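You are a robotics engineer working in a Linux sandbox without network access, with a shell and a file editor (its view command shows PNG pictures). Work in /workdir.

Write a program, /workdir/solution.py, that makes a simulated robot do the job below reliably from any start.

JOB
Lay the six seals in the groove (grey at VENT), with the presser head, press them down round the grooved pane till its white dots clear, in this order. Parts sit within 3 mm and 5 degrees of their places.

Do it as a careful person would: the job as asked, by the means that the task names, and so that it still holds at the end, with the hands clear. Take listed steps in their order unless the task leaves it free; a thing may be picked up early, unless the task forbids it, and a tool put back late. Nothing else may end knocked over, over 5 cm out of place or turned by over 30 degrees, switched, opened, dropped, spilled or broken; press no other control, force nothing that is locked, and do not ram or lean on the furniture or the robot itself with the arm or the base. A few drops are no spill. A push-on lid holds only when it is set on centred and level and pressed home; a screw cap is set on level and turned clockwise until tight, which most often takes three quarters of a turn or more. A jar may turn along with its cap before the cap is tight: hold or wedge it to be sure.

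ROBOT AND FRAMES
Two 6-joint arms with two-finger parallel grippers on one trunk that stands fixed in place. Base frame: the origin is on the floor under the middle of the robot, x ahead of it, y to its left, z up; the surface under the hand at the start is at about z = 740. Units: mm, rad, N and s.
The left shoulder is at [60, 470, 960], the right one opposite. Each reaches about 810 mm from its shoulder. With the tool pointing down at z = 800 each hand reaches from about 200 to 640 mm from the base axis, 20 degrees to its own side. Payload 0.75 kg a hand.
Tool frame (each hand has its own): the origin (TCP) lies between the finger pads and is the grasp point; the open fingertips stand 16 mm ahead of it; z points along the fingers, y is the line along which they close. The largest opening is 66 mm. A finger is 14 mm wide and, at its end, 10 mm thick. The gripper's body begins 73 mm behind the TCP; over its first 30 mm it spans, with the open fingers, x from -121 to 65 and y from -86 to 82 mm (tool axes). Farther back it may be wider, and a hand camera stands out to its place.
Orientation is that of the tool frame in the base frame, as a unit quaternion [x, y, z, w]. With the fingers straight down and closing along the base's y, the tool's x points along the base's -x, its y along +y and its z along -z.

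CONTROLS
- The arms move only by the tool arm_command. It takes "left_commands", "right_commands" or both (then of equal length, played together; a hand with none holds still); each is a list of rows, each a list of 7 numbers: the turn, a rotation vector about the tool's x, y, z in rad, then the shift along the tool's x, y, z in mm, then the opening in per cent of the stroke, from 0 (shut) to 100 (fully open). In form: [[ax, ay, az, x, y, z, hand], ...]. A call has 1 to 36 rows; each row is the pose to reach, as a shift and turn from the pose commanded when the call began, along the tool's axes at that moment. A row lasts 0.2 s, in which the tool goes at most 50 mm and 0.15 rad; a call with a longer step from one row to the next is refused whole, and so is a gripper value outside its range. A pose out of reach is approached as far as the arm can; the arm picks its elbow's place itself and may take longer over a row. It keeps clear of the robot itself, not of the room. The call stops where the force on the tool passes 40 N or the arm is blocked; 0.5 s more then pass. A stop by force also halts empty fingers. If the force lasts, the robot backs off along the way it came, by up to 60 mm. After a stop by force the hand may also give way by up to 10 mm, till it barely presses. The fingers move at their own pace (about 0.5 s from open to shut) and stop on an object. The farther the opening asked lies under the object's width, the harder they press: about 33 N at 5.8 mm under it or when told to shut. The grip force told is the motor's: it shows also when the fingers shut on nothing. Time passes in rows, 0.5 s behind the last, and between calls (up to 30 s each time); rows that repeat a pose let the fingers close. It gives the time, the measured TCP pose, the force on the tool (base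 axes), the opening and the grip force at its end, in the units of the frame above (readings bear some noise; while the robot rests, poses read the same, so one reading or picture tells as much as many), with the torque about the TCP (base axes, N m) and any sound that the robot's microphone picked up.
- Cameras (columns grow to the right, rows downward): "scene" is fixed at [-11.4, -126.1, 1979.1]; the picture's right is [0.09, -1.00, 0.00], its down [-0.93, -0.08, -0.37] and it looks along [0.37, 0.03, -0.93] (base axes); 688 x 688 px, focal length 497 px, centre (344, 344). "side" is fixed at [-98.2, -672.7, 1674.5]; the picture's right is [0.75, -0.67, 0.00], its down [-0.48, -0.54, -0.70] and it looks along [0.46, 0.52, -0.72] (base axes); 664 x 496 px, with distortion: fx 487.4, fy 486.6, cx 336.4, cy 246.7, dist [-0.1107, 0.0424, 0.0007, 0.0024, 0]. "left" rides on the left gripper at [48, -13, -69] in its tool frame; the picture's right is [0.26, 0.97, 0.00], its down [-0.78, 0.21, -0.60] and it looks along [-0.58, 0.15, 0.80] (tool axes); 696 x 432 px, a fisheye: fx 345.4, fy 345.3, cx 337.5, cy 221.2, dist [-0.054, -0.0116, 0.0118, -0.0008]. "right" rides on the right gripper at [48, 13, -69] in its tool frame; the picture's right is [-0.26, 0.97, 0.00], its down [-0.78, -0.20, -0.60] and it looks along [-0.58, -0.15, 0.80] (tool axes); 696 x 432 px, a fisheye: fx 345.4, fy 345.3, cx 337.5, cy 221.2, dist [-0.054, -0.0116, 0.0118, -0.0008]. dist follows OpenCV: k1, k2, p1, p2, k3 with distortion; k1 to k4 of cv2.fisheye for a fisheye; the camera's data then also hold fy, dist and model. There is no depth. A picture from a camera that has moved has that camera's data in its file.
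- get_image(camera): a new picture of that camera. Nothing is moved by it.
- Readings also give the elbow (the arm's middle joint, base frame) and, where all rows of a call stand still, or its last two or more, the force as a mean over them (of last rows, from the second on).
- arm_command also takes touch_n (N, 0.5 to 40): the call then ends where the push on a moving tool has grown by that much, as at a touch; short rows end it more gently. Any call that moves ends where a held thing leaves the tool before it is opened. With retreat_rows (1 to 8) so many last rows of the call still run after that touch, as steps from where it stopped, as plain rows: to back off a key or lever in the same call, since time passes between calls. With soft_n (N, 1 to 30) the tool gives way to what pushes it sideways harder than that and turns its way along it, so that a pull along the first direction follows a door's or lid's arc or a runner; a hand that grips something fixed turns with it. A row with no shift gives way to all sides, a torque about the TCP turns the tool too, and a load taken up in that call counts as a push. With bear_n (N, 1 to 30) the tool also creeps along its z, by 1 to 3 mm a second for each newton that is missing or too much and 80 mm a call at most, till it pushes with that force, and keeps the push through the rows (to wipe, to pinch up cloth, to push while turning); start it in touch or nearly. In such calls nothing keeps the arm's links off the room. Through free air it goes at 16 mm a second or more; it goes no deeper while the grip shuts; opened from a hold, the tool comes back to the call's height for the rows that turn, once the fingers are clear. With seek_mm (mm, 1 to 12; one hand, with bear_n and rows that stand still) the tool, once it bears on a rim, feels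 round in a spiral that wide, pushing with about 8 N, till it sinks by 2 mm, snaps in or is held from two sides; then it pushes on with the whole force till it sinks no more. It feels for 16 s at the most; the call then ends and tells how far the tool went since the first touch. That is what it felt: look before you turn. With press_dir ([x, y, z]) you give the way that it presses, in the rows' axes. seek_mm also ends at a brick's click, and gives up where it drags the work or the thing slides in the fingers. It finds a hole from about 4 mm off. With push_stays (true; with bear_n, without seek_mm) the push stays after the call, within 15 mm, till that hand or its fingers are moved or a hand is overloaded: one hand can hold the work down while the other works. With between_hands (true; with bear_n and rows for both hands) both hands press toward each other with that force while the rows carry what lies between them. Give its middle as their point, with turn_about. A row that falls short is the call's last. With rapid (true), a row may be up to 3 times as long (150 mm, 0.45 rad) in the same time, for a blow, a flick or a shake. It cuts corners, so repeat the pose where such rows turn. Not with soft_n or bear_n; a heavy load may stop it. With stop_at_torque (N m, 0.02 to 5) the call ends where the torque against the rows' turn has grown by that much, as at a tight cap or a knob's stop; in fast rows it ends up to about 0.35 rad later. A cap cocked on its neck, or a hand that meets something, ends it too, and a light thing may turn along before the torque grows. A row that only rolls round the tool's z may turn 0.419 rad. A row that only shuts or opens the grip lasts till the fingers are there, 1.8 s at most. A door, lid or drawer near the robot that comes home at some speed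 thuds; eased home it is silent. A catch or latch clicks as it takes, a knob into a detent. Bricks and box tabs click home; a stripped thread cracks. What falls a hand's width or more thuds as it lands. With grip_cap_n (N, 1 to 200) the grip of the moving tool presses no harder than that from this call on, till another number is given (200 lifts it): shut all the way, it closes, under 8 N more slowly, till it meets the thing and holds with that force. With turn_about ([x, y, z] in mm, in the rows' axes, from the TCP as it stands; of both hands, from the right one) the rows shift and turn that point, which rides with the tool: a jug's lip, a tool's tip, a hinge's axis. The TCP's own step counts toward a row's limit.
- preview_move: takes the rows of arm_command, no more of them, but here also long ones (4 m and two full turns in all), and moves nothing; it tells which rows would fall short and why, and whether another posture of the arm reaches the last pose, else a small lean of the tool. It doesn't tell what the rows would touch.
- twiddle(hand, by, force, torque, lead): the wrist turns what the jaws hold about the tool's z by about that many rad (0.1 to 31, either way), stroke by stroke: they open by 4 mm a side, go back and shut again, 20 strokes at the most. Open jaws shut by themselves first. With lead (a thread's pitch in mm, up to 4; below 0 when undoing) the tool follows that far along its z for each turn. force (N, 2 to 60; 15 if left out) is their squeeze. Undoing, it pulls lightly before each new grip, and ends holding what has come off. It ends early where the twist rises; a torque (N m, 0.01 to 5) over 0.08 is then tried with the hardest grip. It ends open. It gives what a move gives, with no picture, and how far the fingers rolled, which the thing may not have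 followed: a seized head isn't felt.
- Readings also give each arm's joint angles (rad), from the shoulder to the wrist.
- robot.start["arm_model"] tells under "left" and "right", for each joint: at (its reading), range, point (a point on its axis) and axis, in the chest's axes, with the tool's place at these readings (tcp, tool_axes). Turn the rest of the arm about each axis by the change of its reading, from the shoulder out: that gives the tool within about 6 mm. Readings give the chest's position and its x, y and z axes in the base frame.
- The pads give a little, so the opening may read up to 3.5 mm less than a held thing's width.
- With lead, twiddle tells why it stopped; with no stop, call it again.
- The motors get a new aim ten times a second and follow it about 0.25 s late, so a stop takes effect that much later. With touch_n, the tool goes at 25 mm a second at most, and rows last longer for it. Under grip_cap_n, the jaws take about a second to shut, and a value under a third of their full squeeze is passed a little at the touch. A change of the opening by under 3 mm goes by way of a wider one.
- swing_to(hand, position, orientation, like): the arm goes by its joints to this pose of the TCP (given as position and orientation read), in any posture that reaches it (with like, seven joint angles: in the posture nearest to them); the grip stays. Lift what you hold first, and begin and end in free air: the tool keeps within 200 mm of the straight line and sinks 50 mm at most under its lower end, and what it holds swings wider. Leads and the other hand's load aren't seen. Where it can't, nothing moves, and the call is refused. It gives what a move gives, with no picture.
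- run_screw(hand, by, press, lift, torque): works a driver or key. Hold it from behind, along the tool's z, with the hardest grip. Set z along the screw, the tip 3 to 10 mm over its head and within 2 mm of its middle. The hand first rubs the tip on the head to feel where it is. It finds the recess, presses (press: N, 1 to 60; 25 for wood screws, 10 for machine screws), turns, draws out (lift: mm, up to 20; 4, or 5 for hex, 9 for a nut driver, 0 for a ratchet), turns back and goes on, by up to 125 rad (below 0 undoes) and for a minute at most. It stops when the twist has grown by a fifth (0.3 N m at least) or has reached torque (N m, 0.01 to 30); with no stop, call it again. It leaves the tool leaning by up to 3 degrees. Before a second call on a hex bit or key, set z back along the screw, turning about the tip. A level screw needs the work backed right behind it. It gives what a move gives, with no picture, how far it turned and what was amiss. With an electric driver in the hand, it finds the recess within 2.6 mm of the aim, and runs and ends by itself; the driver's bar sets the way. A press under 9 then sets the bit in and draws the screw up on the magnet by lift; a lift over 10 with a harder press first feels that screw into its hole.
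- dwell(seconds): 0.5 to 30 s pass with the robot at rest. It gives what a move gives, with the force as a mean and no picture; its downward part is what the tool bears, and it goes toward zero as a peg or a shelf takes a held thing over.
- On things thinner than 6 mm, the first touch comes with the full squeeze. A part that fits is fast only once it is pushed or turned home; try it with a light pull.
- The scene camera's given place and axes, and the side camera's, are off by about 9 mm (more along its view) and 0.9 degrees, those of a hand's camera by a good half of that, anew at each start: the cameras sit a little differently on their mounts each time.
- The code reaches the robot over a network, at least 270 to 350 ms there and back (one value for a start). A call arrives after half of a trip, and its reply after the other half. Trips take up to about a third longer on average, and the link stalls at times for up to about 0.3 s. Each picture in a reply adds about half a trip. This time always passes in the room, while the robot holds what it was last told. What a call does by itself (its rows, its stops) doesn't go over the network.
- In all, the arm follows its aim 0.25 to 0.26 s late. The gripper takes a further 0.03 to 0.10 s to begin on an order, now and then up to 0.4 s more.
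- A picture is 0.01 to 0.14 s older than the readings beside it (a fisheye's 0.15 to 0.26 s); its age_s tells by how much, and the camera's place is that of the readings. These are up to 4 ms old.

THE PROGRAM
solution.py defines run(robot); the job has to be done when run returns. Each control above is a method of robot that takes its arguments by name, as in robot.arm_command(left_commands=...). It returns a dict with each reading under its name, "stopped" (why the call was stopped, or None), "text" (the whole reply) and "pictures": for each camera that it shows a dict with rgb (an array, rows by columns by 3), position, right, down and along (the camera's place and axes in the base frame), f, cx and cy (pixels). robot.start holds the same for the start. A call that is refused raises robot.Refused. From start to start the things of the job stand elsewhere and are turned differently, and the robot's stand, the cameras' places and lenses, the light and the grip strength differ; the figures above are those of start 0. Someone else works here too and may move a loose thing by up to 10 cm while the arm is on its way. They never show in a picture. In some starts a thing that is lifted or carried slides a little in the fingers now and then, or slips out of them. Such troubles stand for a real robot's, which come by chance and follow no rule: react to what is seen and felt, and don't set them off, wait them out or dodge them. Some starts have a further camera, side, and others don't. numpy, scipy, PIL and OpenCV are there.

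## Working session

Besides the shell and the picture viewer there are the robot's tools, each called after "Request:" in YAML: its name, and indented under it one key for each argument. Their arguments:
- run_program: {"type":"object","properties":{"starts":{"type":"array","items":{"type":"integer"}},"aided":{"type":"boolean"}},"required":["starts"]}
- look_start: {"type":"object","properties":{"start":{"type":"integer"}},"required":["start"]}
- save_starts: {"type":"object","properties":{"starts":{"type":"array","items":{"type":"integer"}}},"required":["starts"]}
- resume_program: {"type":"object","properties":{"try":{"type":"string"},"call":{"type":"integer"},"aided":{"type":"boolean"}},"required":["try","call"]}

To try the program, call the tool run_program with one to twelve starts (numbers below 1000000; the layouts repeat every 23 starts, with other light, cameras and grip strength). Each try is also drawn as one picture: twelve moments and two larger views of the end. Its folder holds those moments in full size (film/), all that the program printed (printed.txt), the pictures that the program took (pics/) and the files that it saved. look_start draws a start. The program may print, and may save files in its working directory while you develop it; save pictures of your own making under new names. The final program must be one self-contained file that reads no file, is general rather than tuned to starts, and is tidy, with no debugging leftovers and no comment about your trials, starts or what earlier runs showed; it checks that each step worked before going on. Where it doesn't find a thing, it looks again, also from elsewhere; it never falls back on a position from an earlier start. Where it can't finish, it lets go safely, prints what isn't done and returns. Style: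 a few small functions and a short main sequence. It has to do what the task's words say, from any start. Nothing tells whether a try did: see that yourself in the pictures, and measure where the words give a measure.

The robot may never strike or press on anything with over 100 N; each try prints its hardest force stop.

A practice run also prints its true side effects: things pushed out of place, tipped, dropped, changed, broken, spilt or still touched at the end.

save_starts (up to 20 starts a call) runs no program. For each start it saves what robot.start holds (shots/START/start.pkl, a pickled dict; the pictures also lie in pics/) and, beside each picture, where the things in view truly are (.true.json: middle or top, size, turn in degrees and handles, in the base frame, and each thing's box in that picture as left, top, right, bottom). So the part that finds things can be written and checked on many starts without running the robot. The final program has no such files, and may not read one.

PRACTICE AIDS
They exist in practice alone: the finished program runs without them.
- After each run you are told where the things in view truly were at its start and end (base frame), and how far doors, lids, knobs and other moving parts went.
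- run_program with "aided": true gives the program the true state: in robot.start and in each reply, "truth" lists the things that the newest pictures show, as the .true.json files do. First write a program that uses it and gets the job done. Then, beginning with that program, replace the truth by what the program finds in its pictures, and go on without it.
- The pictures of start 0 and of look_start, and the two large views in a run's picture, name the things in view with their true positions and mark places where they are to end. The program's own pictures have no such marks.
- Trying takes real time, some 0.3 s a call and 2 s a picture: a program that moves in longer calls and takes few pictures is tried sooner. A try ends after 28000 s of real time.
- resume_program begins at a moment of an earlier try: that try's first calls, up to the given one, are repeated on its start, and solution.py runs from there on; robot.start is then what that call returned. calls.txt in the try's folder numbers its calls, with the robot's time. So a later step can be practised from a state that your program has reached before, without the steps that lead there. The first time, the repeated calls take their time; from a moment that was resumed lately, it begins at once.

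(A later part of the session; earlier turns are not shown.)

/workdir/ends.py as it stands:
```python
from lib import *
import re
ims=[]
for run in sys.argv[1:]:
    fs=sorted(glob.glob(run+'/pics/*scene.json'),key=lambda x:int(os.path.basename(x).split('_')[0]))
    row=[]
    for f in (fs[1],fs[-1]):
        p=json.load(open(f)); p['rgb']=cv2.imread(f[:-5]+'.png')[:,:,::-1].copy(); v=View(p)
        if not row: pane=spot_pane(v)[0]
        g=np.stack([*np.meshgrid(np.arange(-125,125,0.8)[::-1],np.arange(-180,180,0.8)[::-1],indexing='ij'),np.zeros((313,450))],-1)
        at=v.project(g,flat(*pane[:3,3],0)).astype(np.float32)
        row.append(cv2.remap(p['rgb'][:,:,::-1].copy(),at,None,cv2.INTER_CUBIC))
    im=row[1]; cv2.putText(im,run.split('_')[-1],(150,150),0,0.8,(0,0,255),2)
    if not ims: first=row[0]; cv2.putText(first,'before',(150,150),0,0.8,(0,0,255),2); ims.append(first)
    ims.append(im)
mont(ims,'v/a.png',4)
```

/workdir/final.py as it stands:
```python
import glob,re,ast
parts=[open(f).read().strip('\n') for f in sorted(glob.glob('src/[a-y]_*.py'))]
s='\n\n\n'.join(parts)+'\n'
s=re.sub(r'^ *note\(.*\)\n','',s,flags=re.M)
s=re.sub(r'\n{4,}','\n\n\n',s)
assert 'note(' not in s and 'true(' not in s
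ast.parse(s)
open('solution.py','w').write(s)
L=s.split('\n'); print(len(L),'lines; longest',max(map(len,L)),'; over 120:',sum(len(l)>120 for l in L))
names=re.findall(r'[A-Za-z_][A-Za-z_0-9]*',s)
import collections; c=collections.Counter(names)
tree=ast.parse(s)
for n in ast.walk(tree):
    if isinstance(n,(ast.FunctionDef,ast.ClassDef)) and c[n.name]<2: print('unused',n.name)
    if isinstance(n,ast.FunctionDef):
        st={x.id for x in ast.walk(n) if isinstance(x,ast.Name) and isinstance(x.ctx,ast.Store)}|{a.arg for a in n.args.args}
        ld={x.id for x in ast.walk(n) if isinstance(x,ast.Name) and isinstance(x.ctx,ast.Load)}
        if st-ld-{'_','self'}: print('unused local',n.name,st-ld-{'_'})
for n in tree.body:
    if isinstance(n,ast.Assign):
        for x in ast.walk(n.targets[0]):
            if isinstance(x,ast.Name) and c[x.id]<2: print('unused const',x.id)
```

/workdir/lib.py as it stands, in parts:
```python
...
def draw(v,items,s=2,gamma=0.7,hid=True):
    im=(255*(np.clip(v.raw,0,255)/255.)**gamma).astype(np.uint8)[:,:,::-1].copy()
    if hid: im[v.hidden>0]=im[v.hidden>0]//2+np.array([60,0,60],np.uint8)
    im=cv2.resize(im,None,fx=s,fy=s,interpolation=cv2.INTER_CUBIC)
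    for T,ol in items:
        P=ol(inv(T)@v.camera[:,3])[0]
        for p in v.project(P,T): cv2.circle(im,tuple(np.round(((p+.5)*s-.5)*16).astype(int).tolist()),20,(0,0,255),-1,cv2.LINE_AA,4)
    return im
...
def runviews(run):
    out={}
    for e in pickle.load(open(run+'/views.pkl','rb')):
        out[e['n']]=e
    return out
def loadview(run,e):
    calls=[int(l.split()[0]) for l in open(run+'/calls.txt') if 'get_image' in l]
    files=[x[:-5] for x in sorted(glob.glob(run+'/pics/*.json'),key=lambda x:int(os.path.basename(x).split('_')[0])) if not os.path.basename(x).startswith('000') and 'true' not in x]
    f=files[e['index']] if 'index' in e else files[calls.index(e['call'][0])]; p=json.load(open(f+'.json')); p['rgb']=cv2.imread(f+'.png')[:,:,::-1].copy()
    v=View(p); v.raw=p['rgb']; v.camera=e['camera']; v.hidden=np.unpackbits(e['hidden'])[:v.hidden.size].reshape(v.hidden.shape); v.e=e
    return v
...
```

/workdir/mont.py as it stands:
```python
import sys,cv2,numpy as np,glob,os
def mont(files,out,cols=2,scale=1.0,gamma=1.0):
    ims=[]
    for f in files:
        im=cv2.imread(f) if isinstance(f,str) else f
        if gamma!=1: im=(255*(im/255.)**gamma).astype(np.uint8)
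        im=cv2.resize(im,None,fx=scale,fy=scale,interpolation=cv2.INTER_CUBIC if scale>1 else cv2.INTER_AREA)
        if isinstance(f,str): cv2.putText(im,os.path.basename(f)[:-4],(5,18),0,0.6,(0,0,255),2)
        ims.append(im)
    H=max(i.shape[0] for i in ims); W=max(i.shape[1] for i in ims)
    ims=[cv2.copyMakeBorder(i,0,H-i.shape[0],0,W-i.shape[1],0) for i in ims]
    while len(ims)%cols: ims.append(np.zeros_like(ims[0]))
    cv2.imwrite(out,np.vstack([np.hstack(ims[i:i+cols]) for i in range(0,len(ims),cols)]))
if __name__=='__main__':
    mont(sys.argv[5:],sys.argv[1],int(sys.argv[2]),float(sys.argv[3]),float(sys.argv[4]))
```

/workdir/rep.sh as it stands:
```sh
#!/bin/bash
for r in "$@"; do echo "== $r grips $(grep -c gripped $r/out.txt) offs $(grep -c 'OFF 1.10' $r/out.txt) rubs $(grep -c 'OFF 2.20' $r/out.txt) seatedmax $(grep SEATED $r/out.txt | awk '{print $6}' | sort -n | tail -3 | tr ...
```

Request:
run_program:
  starts: [117,118,119,121]
  aided: true

```text
start 117: the program ran to its end; ended at 1399 s after 665 calls; force stops 0; side effects: none; picture: runs/056_start117/film.png
truly, at the start (base frame, mm): corner seal middle [496.0, 29.0, 748.0], turned -114.0 degrees; corner seal middle [534.0, 474.0, 748.0], turned 145.0 degrees; corner seal middle [335.0, 448.0, 748.0], turned 92.0 degrees; corner seal middle [327.0, 121.0, 748.0], turned 98.0 degrees; straight seal middle [420.0, -39.0, 748.0], turned 125.0 degrees; vent seal middle [431.0, 641.0, 748.0], turned 131.0 degrees; presser head middle [593.0, -90.0, 769.0], turned -41.0 degrees; grooved pane middle [449.0, 260.0, 766.0], turned -90.0 degrees; seal leaflet middle [797.0, 260.0, 873.0], turned -90.0 degrees
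truly, at the end (base frame, mm): corner seal middle [391.0, 146.0, 774.0], turned 136.0 degrees; corner seal middle [391.0, 374.0, 774.0], turned 44.0 degrees; corner seal middle [507.0, 373.0, 774.0], turned -45.0 degrees; corner seal middle [507.0, 147.0, 774.0], turned -135.0 degrees; straight seal middle [539.0, 261.0, 774.0], turned 90.0 degrees; vent seal middle [358.0, 260.0, 774.0], turned -90.0 degrees; presser head middle [597.0, -88.0, 769.0], turned -45.0 degrees; grooved pane middle [449.0, 260.0, 766.0], turned -90.0 degrees
Trouble in seal_pane: stopped in row 14 (left hand): the held thing left the tool; the commanded pose is now the measured one
Trouble in seal_pane: the corner has slid in the fingers
Trouble in seal_pane: the presser has slid in the fingers

start 118: the program ran to its end; ended at 902 s after 446 calls; force stops 0; side effects: none; picture: runs/056_start118/film.png
truly, at the start (base frame, mm): corner seal middle [573.0, 12.0, 748.0], turned 154.0 degrees; corner seal middle [537.0, 403.0, 748.0], turned -30.0 degrees; corner seal middle [328.0, 356.0, 748.0], turned 20.0 degrees; corner seal middle [383.0, -59.0, 748.0], turned -158.0 degrees; straight seal middle [376.0, -176.0, 748.0], turned 9.0 degrees; vent seal middle [387.0, 489.0, 748.0], turned 119.0 degrees; presser head middle [663.0, -163.0, 769.0], turned 118.0 degrees; grooved pane middle [449.0, 189.0, 766.0], turned -90.0 degrees
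truly, at the end (base frame, mm): corner seal middle [391.0, 303.0, 774.0], turned 44.0 degrees; corner seal middle [508.0, 77.0, 774.0], turned -134.0 degrees; corner seal middle [507.0, 302.0, 774.0], turned -45.0 degrees; corner seal middle [391.0, 76.0, 774.0], turned 135.0 degrees; straight seal middle [539.0, 189.0, 774.0], turned 90.0 degrees; vent seal middle [359.0, 188.0, 774.0], turned -90.0 degrees; presser head middle [667.0, -161.0, 769.0], turned 110.0 degrees; grooved pane middle [449.0, 189.0, 766.0], turned -90.0 degrees
Trouble in seal_pane: stopped in row 7 (left hand): the held thing left the tool; the commanded pose is now the measured one
Trouble in seal_pane: the straight is not where it was

start 119: the program ran to its end; ended at 769 s after 380 calls; force stops 0; side effects: none; picture: runs/056_start119/film.png
truly, at the start (base frame, mm): corner seal middle [526.0, 41.0, 748.0], turned -46.0 degrees; corner seal middle [531.0, 570.0, 748.0], turned -83.0 degrees; corner seal middle [325.0, 495.0, 748.0], turned 137.0 degrees; corner seal middle [320.0, 82.0, 748.0], turned 72.0 degrees; straight seal middle [399.0, -51.0, 748.0], turned -125.0 degrees; vent seal middle [288.0, 606.0, 748.0], turned 130.0 degrees; presser head middle [496.0, -88.0, 769.0], turned 27.0 degrees; grooved pane middle [413.0, 295.0, 766.0], turned -90.0 degrees; seal leaflet middle [750.0, 309.0, 873.0], turned -88.0 degrees
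truly, at the end (base frame, mm): corner seal middle [355.0, 182.0, 774.0], turned 135.0 degrees; corner seal middle [472.0, 408.0, 774.0], turned -46.0 degrees; corner seal middle [356.0, 409.0, 774.0], turned 44.0 degrees; corner seal middle [471.0, 182.0, 774.0], turned -135.0 degrees; straight seal middle [504.0, 295.0, 774.0], turned -90.0 degrees; vent seal middle [323.0, 295.0, 774.0], turned -90.0 degrees; presser head middle [498.0, -89.0, 769.0], turned 26.0 degrees; grooved pane middle [413.0, 295.0, 766.0], turned -90.0 degrees

start 121: the program ran to its end; ended at 948 s after 442 calls; force stops 0; side effects: none; picture: runs/056_start121/film.png
truly, at the start (base frame, mm): corner seal middle [532.0, -30.0, 748.0], turned 150.0 degrees; corner seal middle [606.0, 520.0, 748.0], turned 71.0 degrees; corner seal middle [457.0, 425.0, 748.0], turned 174.0 degrees; corner seal middle [372.0, 34.0, 748.0], turned -158.0 degrees; straight seal middle [430.0, -92.0, 748.0], turned -169.0 degrees; vent seal middle [418.0, 599.0, 748.0], turned -38.0 degrees; presser head middle [627.0, -113.0, 769.0], turned 141.0 degrees; grooved pane middle [449.0, 260.0, 766.0], turned -90.0 degrees; seal leaflet middle [797.0, 260.0, 873.0], turned -90.0 degrees
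truly, at the end (base frame, mm): corner seal middle [391.0, 373.0, 774.0], turned 45.0 degrees; corner seal middle [507.0, 147.0, 774.0], turned -136.0 degrees; corner seal middle [391.0, 146.0, 774.0], turned 135.0 degrees; corner seal middle [507.0, 373.0, 774.0], turned -46.0 degrees; straight seal middle [539.0, 260.0, 774.0], turned -90.0 degrees; vent seal middle [359.0, 260.0, 774.0], turned 90.0 degrees; presser head middle [629.0, -112.0, 769.0], turned 143.0 degrees; grooved pane middle [449.0, 260.0, 766.0], turned -90.0 degrees
Trouble in seal_pane: the presser is not where it was
```

```bash
cd /workdir && python3 ends.py runs/056_*; for s in 117 118 119 121; do echo "== $s"; grep -E "TROUBLE|OFFERED|SOUND|=== PRESS" runs/056_start$s/out.txt | cut -c1-200; grep " DOT " runs/056_start$s/out.txt | awk '{printf "%s:%s ",$5,$6}'; echo; done; ./rep.sh runs/056_* | grep ==
```

```text
== 117
#139 t301  TROUBLE stopped in row 14 (left hand): the held thing left the tool; the commanded pose is now the measured one ['seal_pane', 'lay_seals', 'lay_seal', 'lay', 'travel', '_spy_drive', 'drive'
#245 t520  TROUBLE the corner has slid in the fingers ['seal_pane', 'lay_seals', 'lay_seal', 'turn_over', 'measure_held', 'measure_held']
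#352 t733 [v125] OFFERED [313.78  13.56 995.14]
#470 t986  === PRESS [(5, 1), (3, 0), (3, 1), (1, 1), (1, 0), (4, 1), (4, 0), (0, 0), (0, 1), (2, 1), (2, 0), (5, 0)]
#514 t1081  TROUBLE the presser has slid in the fingers ['seal_pane', 'press_seals', 'press', 'measure_held', 'measure_held']
#539 t1148  === PRESS [(3, 0), (3, 1), (1, 1), (1, 0), (4, 1), (4, 0), (0, 0), (0, 1), (2, 1), (2, 0), (5, 0)]
0:0.02 0:0.01 1:0.01 1:0.00 2:-0.00 2:0.02 3:-0.01 3:-0.01 4:0.04 4:0.03 5:0.00 5:0.01 
== 118
#92 t195  TROUBLE stopped in row 7 (left hand): the held thing left the tool; the commanded pose is now the measured one ['seal_pane', 'lay_seals', 'lay_seal', 'fetch', 'take', 'lift', 'move', '_spy_d
#196 t392  TROUBLE the straight is not where it was ['seal_pane', 'lay_seals', 'lay_seal', 'fetch', 'take']
#288 t587  === PRESS [(5, 1), (3, 0), (3, 1), (1, 1), (1, 0), (4, 1), (4, 0), (0, 0), (0, 1), (2, 1), (2, 0), (5, 0)]
0:0.02 0:0.01 1:0.02 1:0.00 2:-0.00 2:0.01 3:0.00 3:-0.00 4:0.03 4:0.03 5:0.01 5:0.02 
== 119
#228 t456  === PRESS [(5, 1), (3, 0), (3, 1), (1, 1), (1, 0), (4, 1), (4, 0), (0, 0), (0, 1), (2, 1), (2, 0), (5, 0)]
0:0.01 0:0.01 1:0.01 1:0.01 2:-0.01 2:0.00 3:0.00 3:0.01 4:0.02 4:0.02 5:0.00 5:0.02 
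== 121
#259 t553  === PRESS [(5, 1), (3, 0), (3, 1), (1, 1), (1, 0), (4, 1), (4, 0), (0, 0), (0, 1), (2, 1), (2, 0), (5, 0)]
#292 t628  TROUBLE the presser is not where it was ['seal_pane', 'press_seals', 'fetch', 'take']
#312 t689  === PRESS [(5, 1), (3, 0), (3, 1), (1, 1), (1, 0), (4, 1), (4, 0), (0, 0), (0, 1), (2, 1), (2, 0), (5, 0)]
0:0.02 0:0.01 1:0.02 1:0.01 2:-0.01 2:0.01 3:-0.00 3:0.01 4:0.03 4:0.02 5:0.01 5:0.01 
== runs/056_start117 grips 20 offs 10 rubs 8 seatedmax 4.68 7.12 7.25  gripz -2.41 3.27 
== runs/056_start118 grips 11 offs 7 rubs 6 seatedmax 0.49 0.55 0.58  gripz -3.97 3.15 
== runs/056_start119 grips 9 offs 7 rubs 3 seatedmax 0.72 0.73 0.76  gripz -1.19 2.32 
== runs/056_start121 grips 11 offs 6 rubs 2 seatedmax 0.31 0.35 0.36  gripz -1.6 1.69 
```

View /workdir/v/a.png

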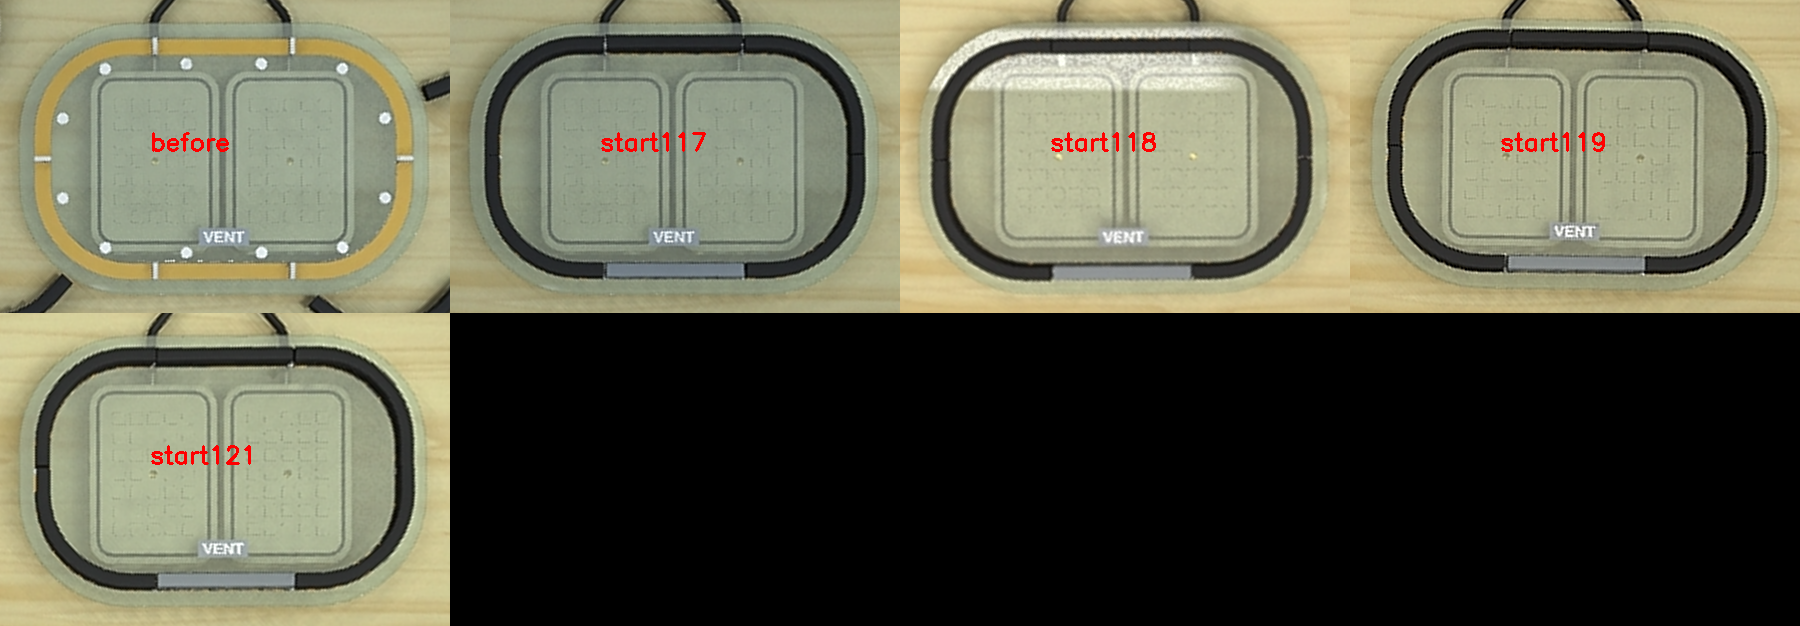

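```bash
cd /workdir && grep -E " DOT | SEATED " runs/056_start121/out.txt | cut -c1-120 | tail -20; python3 - <<'EOF'
from lib import *
run='runs/056_start121'; E=runviews(run)
ns=[n for n,e in E.items() if e['tag']=='DOT']
ims=[]
for n in (ns[0],ns[4]):
    v=loadview(run,E[n]); ims.append(draw(v,[],1.3,hid=False))
mont(ims,'v/a.png',2)
EOF
```

```text
#256 t543 [v85] SEATED 4 0.36 [0.36 0.07 0.12] TRUE [539.0, 260.0, 774.0] yaw -90.0 tilt 0 z [766.0, 781.0]
#259 t553 [v87] SEATED 5 0.16 [0.16 0.12 0.14] TRUE [359.0, 260.0, 774.0] yaw 90.0 tilt 0 z [766.0, 781.0]
#298 t646 [v96] SEATED 0 0.22 [0.22 0.1  0.17] TRUE [507.0, 373.0, 774.0] yaw -46.0 tilt 0 z [766.0, 781.0]
#300 t651 [v98] SEATED 1 0.17 [0.1  0.11 0.17] TRUE [507.0, 147.0, 774.0] yaw -136.0 tilt 0 z [766.0, 781.0]
#303 t660 [v100] SEATED 2 0.08 [0.08 0.02 0.01] TRUE [391.0, 373.0, 774.0] yaw 45.0 tilt 0 z [766.0, 781.0]
#306 t671 [v102] SEATED 3 0.22 [0.11 0.03 0.22] TRUE [391.0, 146.0, 774.0] yaw 135.0 tilt 0 z [766.0, 781.0]
#309 t680 [v104] SEATED 4 0.26 [0.26 0.02 0.11] TRUE [539.0, 260.0, 774.0] yaw -90.0 tilt 0 z [766.0, 781.0]
#312 t689 [v106] SEATED 5 0.19 [0.19 0.11 0.12] TRUE [359.0, 260.0, 774.0] yaw 90.0 tilt 0 z [766.0, 781.0]
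#404 t852 [v123] DOT 0 0.02
#404 t852 [v124] DOT 0 0.01
#406 t857 [v125] DOT 1 0.02
#406 t857 [v126] DOT 1 0.01
#409 t866 [v127] DOT 2 -0.01
#409 t866 [v128] DOT 2 0.01
#412 t877 [v129] DOT 3 -0.00
#412 t877 [v130] DOT 3 0.01
#415 t885 [v131] DOT 4 0.03
#415 t885 [v132] DOT 4 0.02
#418 t894 [v133] DOT 5 0.01
#418 t894 [v134] DOT 5 0.01
```

View /workdir/v/a.png

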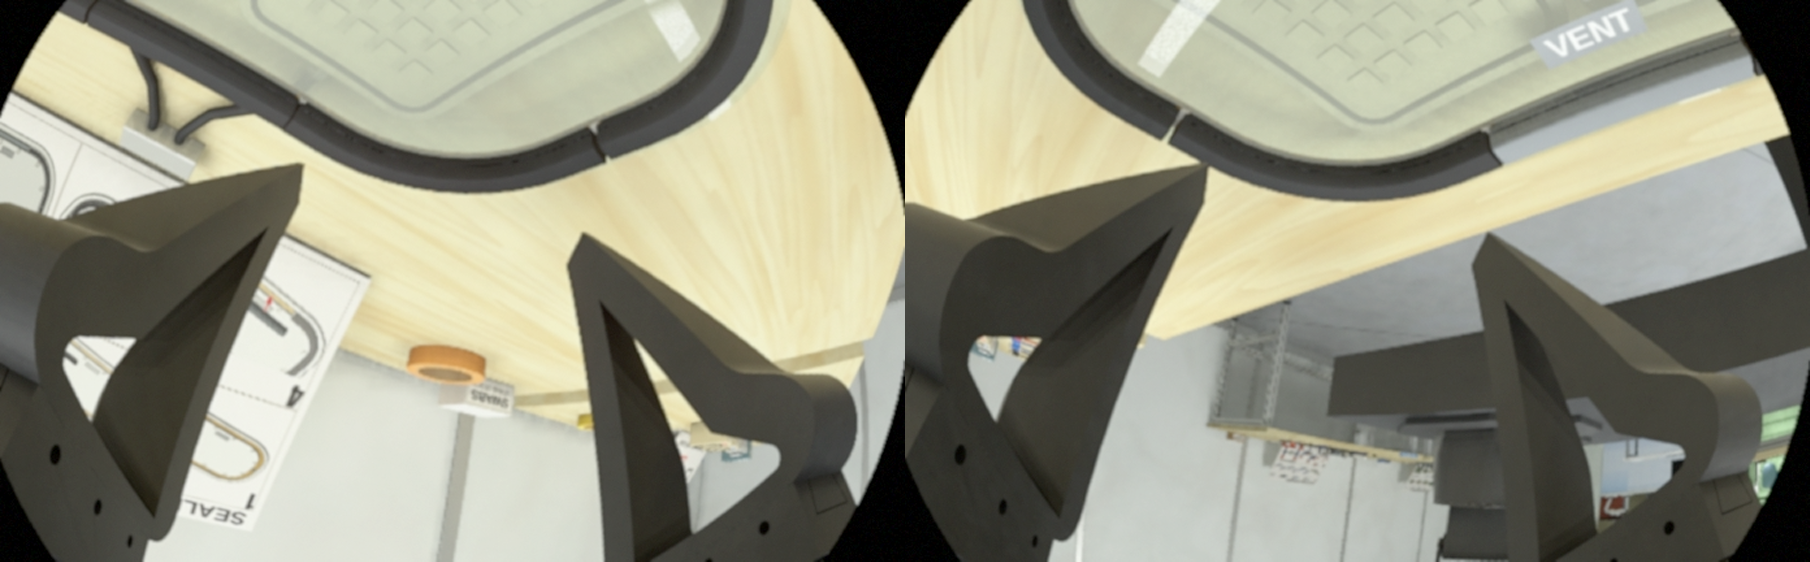

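```bash
cd /workdir && python3 final.py && cp solution.py final_v3.py && grep -n "note\|truth\|open(" solution.py
```

```text
1701 lines; longest 120 ; over 120: 0
unused run
```

Request:
run_program:
  starts: [124,125,126,127,128,129,130,131,132,133,134,135]

```text
start 124: the program ran to its end; ended at 741 s after 369 calls; force stops 0; side effects: none; picture: runs/057_start124/film.png
truly, at the start (base frame, mm): corner seal middle [550.0, 81.0, 748.0], turned 97.0 degrees; corner seal middle [561.0, 551.0, 748.0], turned 54.0 degrees; corner seal middle [348.0, 457.0, 748.0], turned 168.0 degrees; corner seal middle [344.0, 102.0, 748.0], turned -13.0 degrees; straight seal middle [343.0, -60.0, 748.0], turned 73.0 degrees; vent seal middle [399.0, 609.0, 748.0], turned 145.0 degrees; presser head middle [569.0, -100.0, 769.0], turned -110.0 degrees; grooved pane middle [449.0, 260.0, 766.0], turned -90.0 degrees; seal leaflet middle [797.0, 260.0, 873.0], turned -90.0 degrees
truly, at the end (base frame, mm): corner seal middle [507.0, 147.0, 774.0], turned -135.0 degrees; corner seal middle [507.0, 374.0, 774.0], turned -45.0 degrees; corner seal middle [391.0, 147.0, 774.0], turned 135.0 degrees; corner seal middle [391.0, 373.0, 774.0], turned 45.0 degrees; straight seal middle [539.0, 260.0, 774.0], turned 90.0 degrees; vent seal middle [358.0, 261.0, 774.0], turned -90.0 degrees; presser head middle [570.0, -99.0, 769.0], turned -115.0 degrees; grooved pane middle [449.0, 260.0, 766.0], turned -90.0 degrees

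start 125: the program ran to its end; ended at 971 s after 461 calls; force stops 0; side effects: none; picture: runs/057_start125/film.png
truly, at the start (base frame, mm): corner seal middle [555.0, 6.0, 748.0], turned -70.0 degrees; corner seal middle [607.0, 440.0, 748.0], turned 113.0 degrees; corner seal middle [415.0, 381.0, 748.0], turned -13.0 degrees; corner seal middle [411.0, -40.0, 748.0], turned 168.0 degrees; straight seal middle [364.0, -124.0, 748.0], turned -8.0 degrees; vent seal middle [359.0, 541.0, 748.0], turned 30.0 degrees; presser head middle [655.0, -111.0, 769.0], turned 142.0 degrees; grooved pane middle [449.0, 189.0, 766.0], turned -90.0 degrees
truly, at the end (base frame, mm): corner seal middle [391.0, 75.0, 774.0], turned 136.0 degrees; corner seal middle [508.0, 302.0, 774.0], turned -46.0 degrees; corner seal middle [391.0, 303.0, 774.0], turned 44.0 degrees; corner seal middle [507.0, 76.0, 774.0], turned -135.0 degrees; straight seal middle [539.0, 188.0, 774.0], turned -90.0 degrees; vent seal middle [359.0, 189.0, 774.0], turned -90.0 degrees; presser head middle [655.0, -110.0, 769.0], turned 150.0 degrees; grooved pane middle [449.0, 189.0, 766.0], turned -90.0 degrees
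Trouble in seal_pane: the straight is not where it was
Trouble in seal_pane: the presser has slid in the fingers

start 126: the program ran to its end; ended at 753 s after 373 calls; force stops 0; side effects: none; picture: runs/057_start126/film.png
truly, at the start (base frame, mm): corner seal middle [427.0, 47.0, 748.0], turned -124.0 degrees; corner seal middle [516.0, 595.0, 748.0], turned 138.0 degrees; corner seal middle [327.0, 550.0, 748.0], turned 0.0 degrees; corner seal middle [342.0, 115.0, 748.0], turned -166.0 degrees; straight seal middle [303.0, -103.0, 748.0], turned 95.0 degrees; vent seal middle [420.0, 588.0, 748.0], turned 141.0 degrees; presser head middle [552.0, -87.0, 769.0], turned -143.0 degrees; grooved pane middle [378.0, 331.0, 766.0], turned -90.0 degrees; seal leaflet middle [722.0, 314.0, 873.0], turned -93.0 degrees
truly, at the end (base frame, mm): corner seal middle [320.0, 218.0, 774.0], turned 135.0 degrees; corner seal middle [320.0, 443.0, 774.0], turned 45.0 degrees; corner seal middle [436.0, 217.0, 774.0], turned -135.0 degrees; corner seal middle [437.0, 444.0, 774.0], turned -46.0 degrees; straight seal middle [468.0, 330.0, 774.0], turned 90.0 degrees; vent seal middle [288.0, 331.0, 774.0], turned -90.0 degrees; presser head middle [556.0, -86.0, 769.0], turned -144.0 degrees; grooved pane middle [378.0, 331.0, 766.0], turned -90.0 degrees

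start 127: the program ran to its end; ended at 898 s after 426 calls; force stops 0; side effects: none; picture: runs/057_start127/film.png
truly, at the start (base frame, mm): corner seal middle [512.0, -13.0, 748.0], turned 163.0 degrees; corner seal middle [566.0, 477.0, 748.0], turned 52.0 degrees; corner seal middle [368.0, 376.0, 748.0], turned 163.0 degrees; corner seal middle [330.0, 45.0, 748.0], turned -80.0 degrees; straight seal middle [386.0, -146.0, 748.0], turned 10.0 degrees; vent seal middle [337.0, 503.0, 748.0], turned -149.0 degrees; presser head middle [586.0, -131.0, 769.0], turned -56.0 degrees; grooved pane middle [449.0, 189.0, 766.0], turned -90.0 degrees
truly, at the end (base frame, mm): corner seal middle [507.0, 76.0, 774.0], turned -135.0 degrees; corner seal middle [507.0, 303.0, 774.0], turned -45.0 degrees; corner seal middle [391.0, 303.0, 774.0], turned 45.0 degrees; corner seal middle [391.0, 76.0, 774.0], turned 135.0 degrees; straight seal middle [538.0, 189.0, 774.0], turned 90.0 degrees; vent seal middle [359.0, 189.0, 774.0], turned 90.0 degrees; presser head middle [586.0, -130.0, 769.0], turned -60.0 degrees; grooved pane middle [449.0, 189.0, 766.0], turned -90.0 degrees
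Trouble in seal_pane: the corner is not where it was
Trouble in seal_pane: the corner has slid in the fingers

start 128: the program ran to its end; ended at 769 s after 391 calls; force stops 0; side effects: none; picture: runs/057_start128/film.png
truly, at the start (base frame, mm): corner seal middle [418.0, 16.0, 748.0], turned 129.0 degrees; corner seal middle [452.0, 600.0, 748.0], turned 143.0 degrees; corner seal middle [395.0, 515.0, 748.0], turned -14.0 degrees; corner seal middle [252.0, 106.0, 748.0], turned -76.0 degrees; straight seal middle [309.0, -144.0, 748.0], turned -160.0 degrees; vent seal middle [265.0, 660.0, 748.0], turned -63.0 degrees; presser head middle [584.0, -47.0, 769.0], turned -169.0 degrees; grooved pane middle [378.0, 260.0, 766.0], turned -90.0 degrees; seal leaflet middle [727.0, 260.0, 873.0], turned -90.0 degrees
truly, at the end (base frame, mm): corner seal middle [320.0, 373.0, 774.0], turned 45.0 degrees; corner seal middle [435.0, 146.0, 774.0], turned -135.0 degrees; corner seal middle [436.0, 373.0, 774.0], turned -44.0 degrees; corner seal middle [320.0, 147.0, 774.0], turned 135.0 degrees; straight seal middle [468.0, 259.0, 774.0], turned -90.0 degrees; vent seal middle [288.0, 260.0, 774.0], turned 90.0 degrees; presser head middle [585.0, -47.0, 769.0], turned -170.0 degrees; grooved pane middle [378.0, 260.0, 766.0], turned -90.0 degrees

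start 129: the program ran to its end; ended at 903 s after 438 calls; force stops 0; side effects: none; picture: runs/057_start129/film.png
truly, at the start (base frame, mm): corner seal middle [526.0, 65.0, 748.0], turned -21.0 degrees; corner seal middle [499.0, 647.0, 748.0], turned 158.0 degrees; corner seal middle [444.0, 507.0, 748.0], turned -26.0 degrees; corner seal middle [354.0, 121.0, 748.0], turned 55.0 degrees; straight seal middle [368.0, -118.0, 748.0], turned 45.0 degrees; vent seal middle [367.0, 634.0, 748.0], turned 116.0 degrees; presser head middle [473.0, -44.0, 769.0], turned 119.0 degrees; grooved pane middle [449.0, 331.0, 766.0], turned -90.0 degrees; seal leaflet middle [797.0, 331.0, 873.0], turned -90.0 degrees
truly, at the end (base frame, mm): corner seal middle [391.0, 444.0, 774.0], turned 45.0 degrees; corner seal middle [507.0, 217.0, 774.0], turned -135.0 degrees; corner seal middle [391.0, 217.0, 774.0], turned 135.0 degrees; corner seal middle [507.0, 444.0, 774.0], turned -45.0 degrees; straight seal middle [539.0, 331.0, 774.0], turned 90.0 degrees; vent seal middle [359.0, 331.0, 774.0], turned -90.0 degrees; presser head middle [473.0, -43.0, 769.0], turned 116.0 degrees; grooved pane middle [449.0, 331.0, 766.0], turned -90.0 degrees
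Trouble in seal_pane: the corner has slid in the fingers

start 130: the program ran to its end; ended at 840 s after 401 calls; force stops 0; side effects: none; picture: runs/057_start130/film.png
truly, at the start (base frame, mm): corner seal middle [472.0, 92.0, 748.0], turned 96.0 degrees; corner seal middle [472.0, 574.0, 748.0], turned 82.0 degrees; corner seal middle [253.0, 483.0, 748.0], turned -162.0 degrees; corner seal middle [289.0, 4.0, 748.0], turned -179.0 degrees; straight seal middle [331.0, -46.0, 748.0], turned -9.0 degrees; vent seal middle [243.0, 678.0, 748.0], turned -171.0 degrees; presser head middle [603.0, -82.0, 769.0], turned -17.0 degrees; grooved pane middle [343.0, 295.0, 766.0], turned -90.0 degrees; seal leaflet middle [691.0, 295.0, 873.0], turned -90.0 degrees
truly, at the end (base frame, mm): corner seal middle [401.0, 182.0, 774.0], turned -135.0 degrees; corner seal middle [401.0, 408.0, 774.0], turned -46.0 degrees; corner seal middle [284.0, 183.0, 774.0], turned 135.0 degrees; corner seal middle [285.0, 409.0, 774.0], turned 45.0 degrees; straight seal middle [433.0, 295.0, 774.0], turned -90.0 degrees; vent seal middle [253.0, 296.0, 774.0], turned 90.0 degrees; presser head middle [604.0, -80.0, 769.0], turned -13.0 degrees; grooved pane middle [343.0, 295.0, 766.0], turned -90.0 degrees
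Trouble in seal_pane: the corner is not where it was
Trouble in seal_pane: the corner is not where it was

start 131: the program ran to its end; ended at 851 s after 396 calls; force stops 0; side effects: none; picture: runs/057_start131/film.png
truly, at the start (base frame, mm): corner seal middle [541.0, -10.0, 748.0], turned -171.0 degrees; corner seal middle [444.0, 419.0, 748.0], turned -173.0 degrees; corner seal middle [324.0, 481.0, 748.0], turned 53.0 degrees; corner seal middle [282.0, 80.0, 748.0], turned 98.0 degrees; straight seal middle [337.0, -56.0, 748.0], turned -10.0 degrees; vent seal middle [296.0, 654.0, 748.0], turned -142.0 degrees; presser head middle [570.0, -165.0, 769.0], turned 81.0 degrees; grooved pane middle [413.0, 225.0, 766.0], turned -90.0 degrees; seal leaflet middle [762.0, 225.0, 873.0], turned -90.0 degrees
truly, at the end (base frame, mm): corner seal middle [356.0, 111.0, 774.0], turned 136.0 degrees; corner seal middle [355.0, 338.0, 774.0], turned 45.0 degrees; corner seal middle [472.0, 338.0, 774.0], turned -45.0 degrees; corner seal middle [471.0, 111.0, 774.0], turned -135.0 degrees; straight seal middle [504.0, 225.0, 774.0], turned -90.0 degrees; vent seal middle [323.0, 225.0, 774.0], turned 90.0 degrees; presser head middle [571.0, -163.0, 769.0], turned 80.0 degrees; grooved pane middle [413.0, 225.0, 766.0], turned -90.0 degrees

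start 132: the program ran to its end; ended at 918 s after 443 calls; force stops 0; side effects: none; picture: runs/057_start132/film.png
truly, at the start (base frame, mm): corner seal middle [564.0, -28.0, 748.0], turned 156.0 degrees; corner seal middle [588.0, 453.0, 748.0], turned -45.0 degrees; corner seal middle [410.0, 399.0, 748.0], turned -111.0 degrees; corner seal middle [331.0, -7.0, 748.0], turned 131.0 degrees; straight seal middle [403.0, -138.0, 748.0], turned -22.0 degrees; vent seal middle [401.0, 594.0, 748.0], turned 61.0 degrees; presser head middle [655.0, -128.0, 769.0], turned 78.0 degrees; grooved pane middle [449.0, 189.0, 766.0], turned -90.0 degrees
truly, at the end (base frame, mm): corner seal middle [391.0, 76.0, 774.0], turned 135.0 degrees; corner seal middle [391.0, 303.0, 774.0], turned 45.0 degrees; corner seal middle [507.0, 302.0, 774.0], turned -45.0 degrees; corner seal middle [507.0, 77.0, 774.0], turned -135.0 degrees; straight seal middle [539.0, 189.0, 774.0], turned -90.0 degrees; vent seal middle [358.0, 190.0, 774.0], turned -90.0 degrees; presser head middle [656.0, -126.0, 769.0], turned 78.0 degrees; grooved pane middle [449.0, 189.0, 766.0], turned -90.0 degrees
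Trouble in seal_pane: the corner is not where it was
Trouble in seal_pane: stopped in row 7 (left hand): the held thing left the tool; the commanded pose is now the measured one

start 133: the program ran to its end; ended at 821 s after 413 calls; force stops 0; side effects: none; picture: runs/057_start133/film.png
truly, at the start (base frame, mm): corner seal middle [463.0, 51.0, 748.0], turned -7.0 degrees; corner seal middle [524.0, 537.0, 748.0], turned 131.0 degrees; corner seal middle [387.0, 481.0, 748.0], turned -113.0 degrees; corner seal middle [327.0, 23.0, 748.0], turned 125.0 degrees; straight seal middle [354.0, -138.0, 748.0], turned 117.0 degrees; vent seal middle [247.0, 610.0, 748.0], turned -114.0 degrees; presser head middle [626.0, -73.0, 769.0], turned -50.0 degrees; grooved pane middle [378.0, 260.0, 766.0], turned -90.0 degrees; seal leaflet middle [727.0, 260.0, 873.0], turned -90.0 degrees
truly, at the end (base frame, mm): corner seal middle [436.0, 146.0, 774.0], turned -135.0 degrees; corner seal middle [320.0, 147.0, 774.0], turned 135.0 degrees; corner seal middle [436.0, 373.0, 774.0], turned -45.0 degrees; corner seal middle [320.0, 373.0, 774.0], turned 45.0 degrees; straight seal middle [468.0, 260.0, 774.0], turned 90.0 degrees; vent seal middle [288.0, 260.0, 774.0], turned 90.0 degrees; presser head middle [627.0, -73.0, 769.0], turned -46.0 degrees; grooved pane middle [378.0, 260.0, 766.0], turned -90.0 degrees

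start 134: the program ran to its end; ended at 705 s after 350 calls; force stops 0; side effects: none; picture: runs/057_start134/film.png
truly, at the start (base frame, mm): corner seal middle [555.0, 16.0, 748.0], turned -8.0 degrees; corner seal middle [514.0, 450.0, 748.0], turned 76.0 degrees; corner seal middle [327.0, 412.0, 748.0], turned -124.0 degrees; corner seal middle [315.0, -11.0, 748.0], turned 57.0 degrees; straight seal middle [292.0, -143.0, 748.0], turned 141.0 degrees; vent seal middle [320.0, 532.0, 748.0], turned 81.0 degrees; presser head middle [430.0, -41.0, 769.0], turned -74.0 degrees; grooved pane middle [413.0, 225.0, 766.0], turned -90.0 degrees; seal leaflet middle [762.0, 225.0, 873.0], turned -90.0 degrees
truly, at the end (base frame, mm): corner seal middle [355.0, 112.0, 774.0], turned 134.0 degrees; corner seal middle [471.0, 111.0, 774.0], turned -135.0 degrees; corner seal middle [356.0, 338.0, 774.0], turned 45.0 degrees; corner seal middle [472.0, 338.0, 774.0], turned -45.0 degrees; straight seal middle [504.0, 225.0, 774.0], turned 90.0 degrees; vent seal middle [323.0, 225.0, 774.0], turned -90.0 degrees; presser head middle [431.0, -42.0, 769.0], turned -74.0 degrees; grooved pane middle [413.0, 225.0, 766.0], turned -90.0 degrees

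start 135: the program ran to its end; ended at 931 s after 457 calls; force stops 1, the hardest at 40 N; side effects: none; picture: runs/057_start135/film.png
truly, at the start (base frame, mm): corner seal middle [408.0, 77.0, 748.0], turned 148.0 degrees; corner seal middle [527.0, 635.0, 748.0], turned 110.0 degrees; corner seal middle [353.0, 534.0, 748.0], turned 174.0 degrees; corner seal middle [336.0, 7.0, 748.0], turned 144.0 degrees; straight seal middle [321.0, -79.0, 748.0], turned -22.0 degrees; vent seal middle [271.0, 632.0, 748.0], turned 16.0 degrees; presser head middle [457.0, -56.0, 769.0], turned -58.0 degrees; grooved pane middle [343.0, 295.0, 766.0], turned -90.0 degrees; seal leaflet middle [691.0, 295.0, 873.0], turned -90.0 degrees
truly, at the end (base frame, mm): corner seal middle [284.0, 408.0, 774.0], turned 45.0 degrees; corner seal middle [401.0, 182.0, 774.0], turned -135.0 degrees; corner seal middle [400.0, 408.0, 774.0], turned -45.0 degrees; corner seal middle [285.0, 182.0, 774.0], turned 135.0 degrees; straight seal middle [432.0, 295.0, 774.0], turned -90.0 degrees; vent seal middle [252.0, 296.0, 774.0], turned -90.0 degrees; presser head middle [457.0, -54.0, 769.0], turned -53.0 degrees; grooved pane middle [343.0, 295.0, 766.0], turned -90.0 degrees
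Trouble in seal_pane: stopped in row 1 (left hand): the force on the tool passed its limit at 40 N (the readings are from after the stop); the commanded pose is now the measured one
Trouble in seal_pane: stopped in row 10 (left hand): the held thing left the tool; the commanded pose is now the measured one
```

```bash
cd /workdir && python3 ends.py runs/057_*; grep -n -i -B6 -A3 "limit\|stopped" runs/057_start135/calls.txt | cut -c1-220 | head -50; ls runs/057_start135
```

```text
calls.txt
film
film.png
pics
printed.txt
solution.py
```

View /workdir/v/a.png

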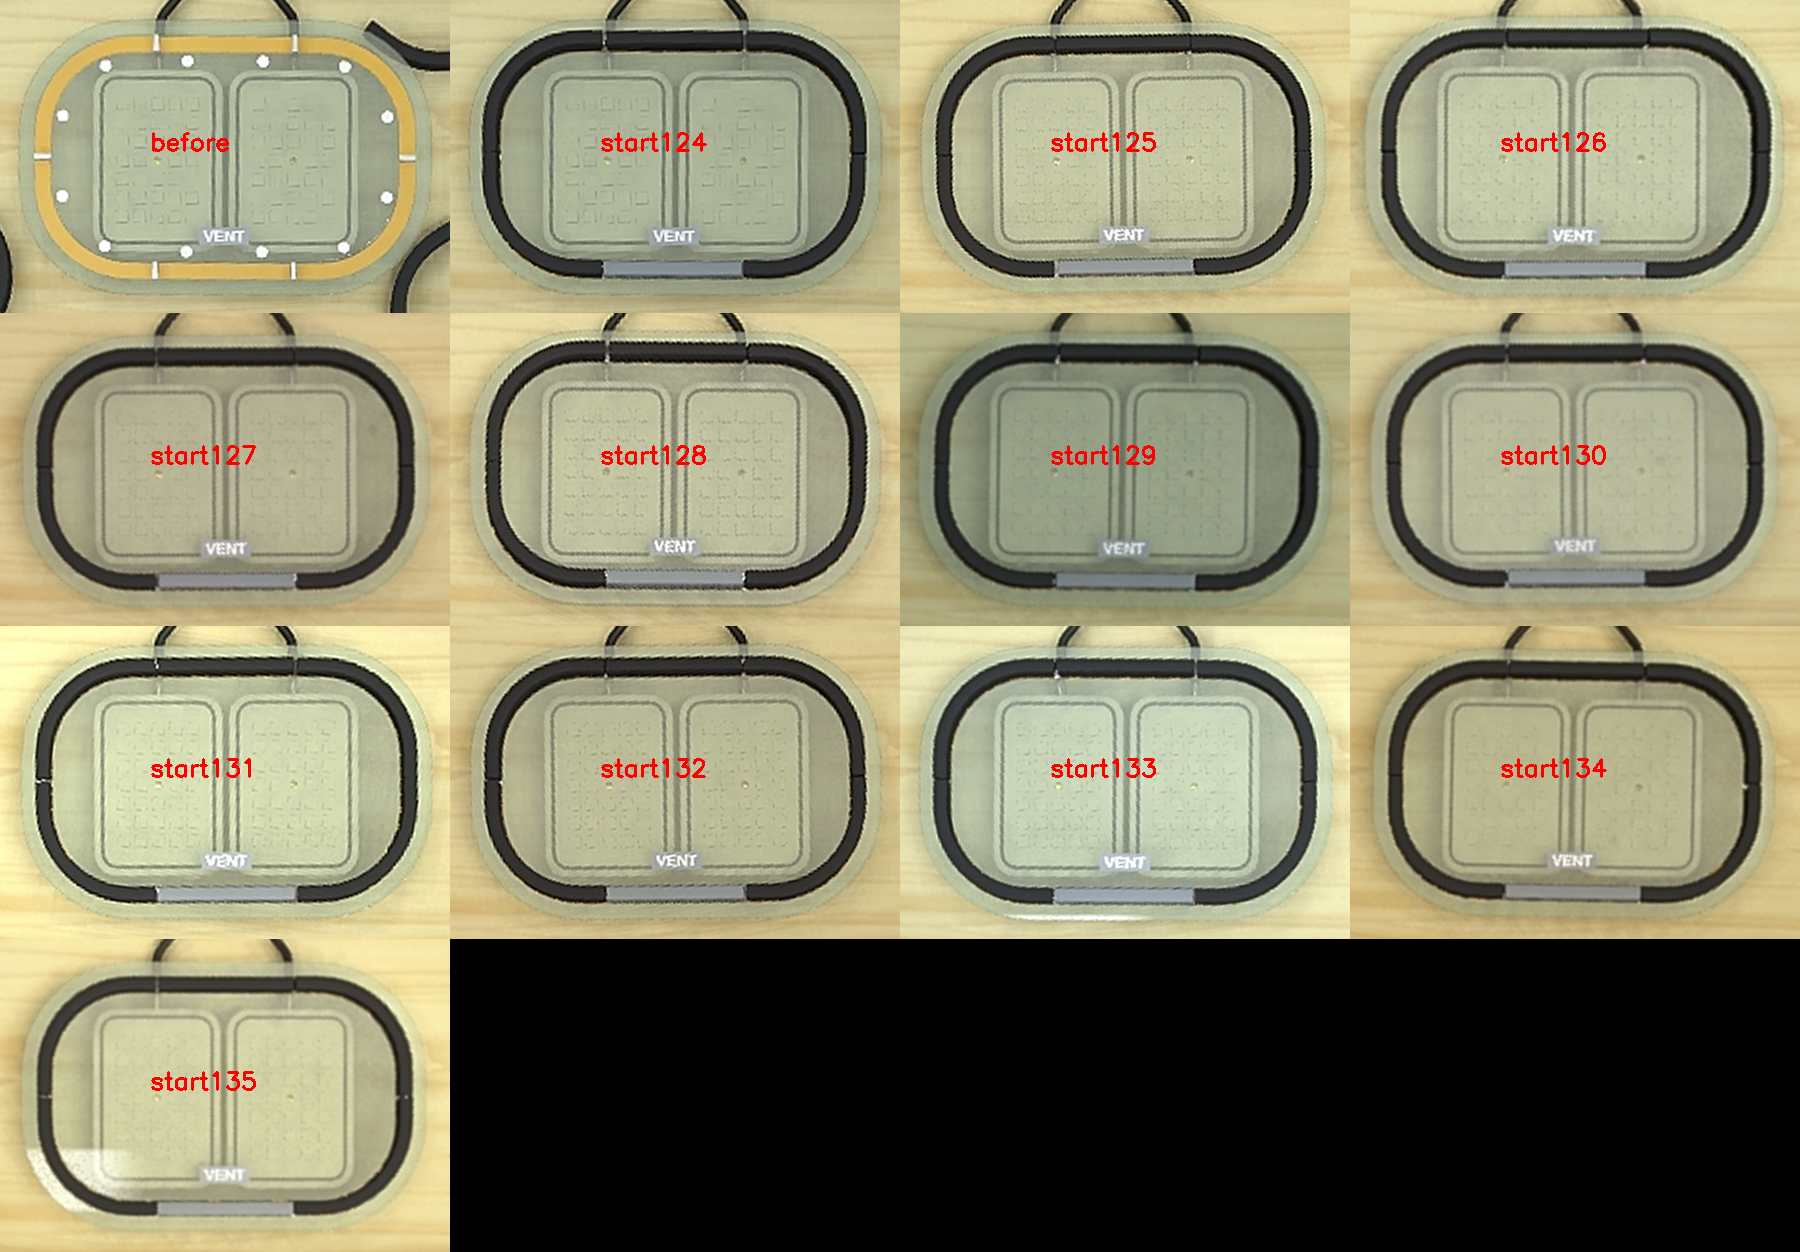

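```bash
cd /workdir && head -c 600 runs/057_start135/calls.txt; echo ...; cat lastlooks.py; cat runs/057_start135/printed.txt; grep -n "swing_to" runs/057_start135/calls.txt; python3 lastlooks.py runs/057_start135
```

```text
1 1.8 s swing_to
2 6.1 s arm_command
3 7.1 s swing_to
4 12.3 s arm_command
5 13.9 s arm_command
6 14.2 s get_image
7 21.0 s arm_command
8 25.2 s arm_command
9 25.5 s get_image
10 28.9 s arm_command
11 29.2 s get_image
12 33.4 s arm_command
13 33.7 s get_image
14 38.7 s arm_command
15 39.0 s get_image
16 42.4 s arm_command
17 42.7 s get_image
18 47.1 s arm_command
19 56.1 s arm_command
20 57.9 s arm_command
21 58.2 s get_image
22 60.8 s arm_command
23 61.0 s get_image
24 63.6 s arm_command
25 63.9 s get_image
26 67.3 s arm_command
27 67.6 s get_image
28 70.0 s arm_command
29 70.3 s get_image
30...
from lib import *
ims=[]
for run in sys.argv[1:]:
    fs=sorted(glob.glob(run+'/pics/*left.png'),key=lambda x:int(os.path.basename(x).split('_')[0]))
    for f in fs[-6:]:
        im=cv2.resize(cv2.imread(f),None,fx=0.8,fy=0.8,interpolation=cv2.INTER_AREA); cv2.putText(im,run.split('_')[-1]+' '+os.path.basename(f),(5,20),0,0.6,(0,0,255),2); ims.append(im)
mont(ims,'v/a.png',3)
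Trouble in seal_pane: stopped in row 1 (left hand): the force on the tool passed its limit at 40 N (the readings are from after the stop); the commanded pose is now the measured one
Trouble in seal_pane: stopped in row 10 (left hand): the held thing left the tool; the commanded pose is now the measured one
1:1 1.8 s swing_to
3:3 7.1 s swing_to
112:112 236.5 s swing_to
305:305 621.3 s swing_to
```

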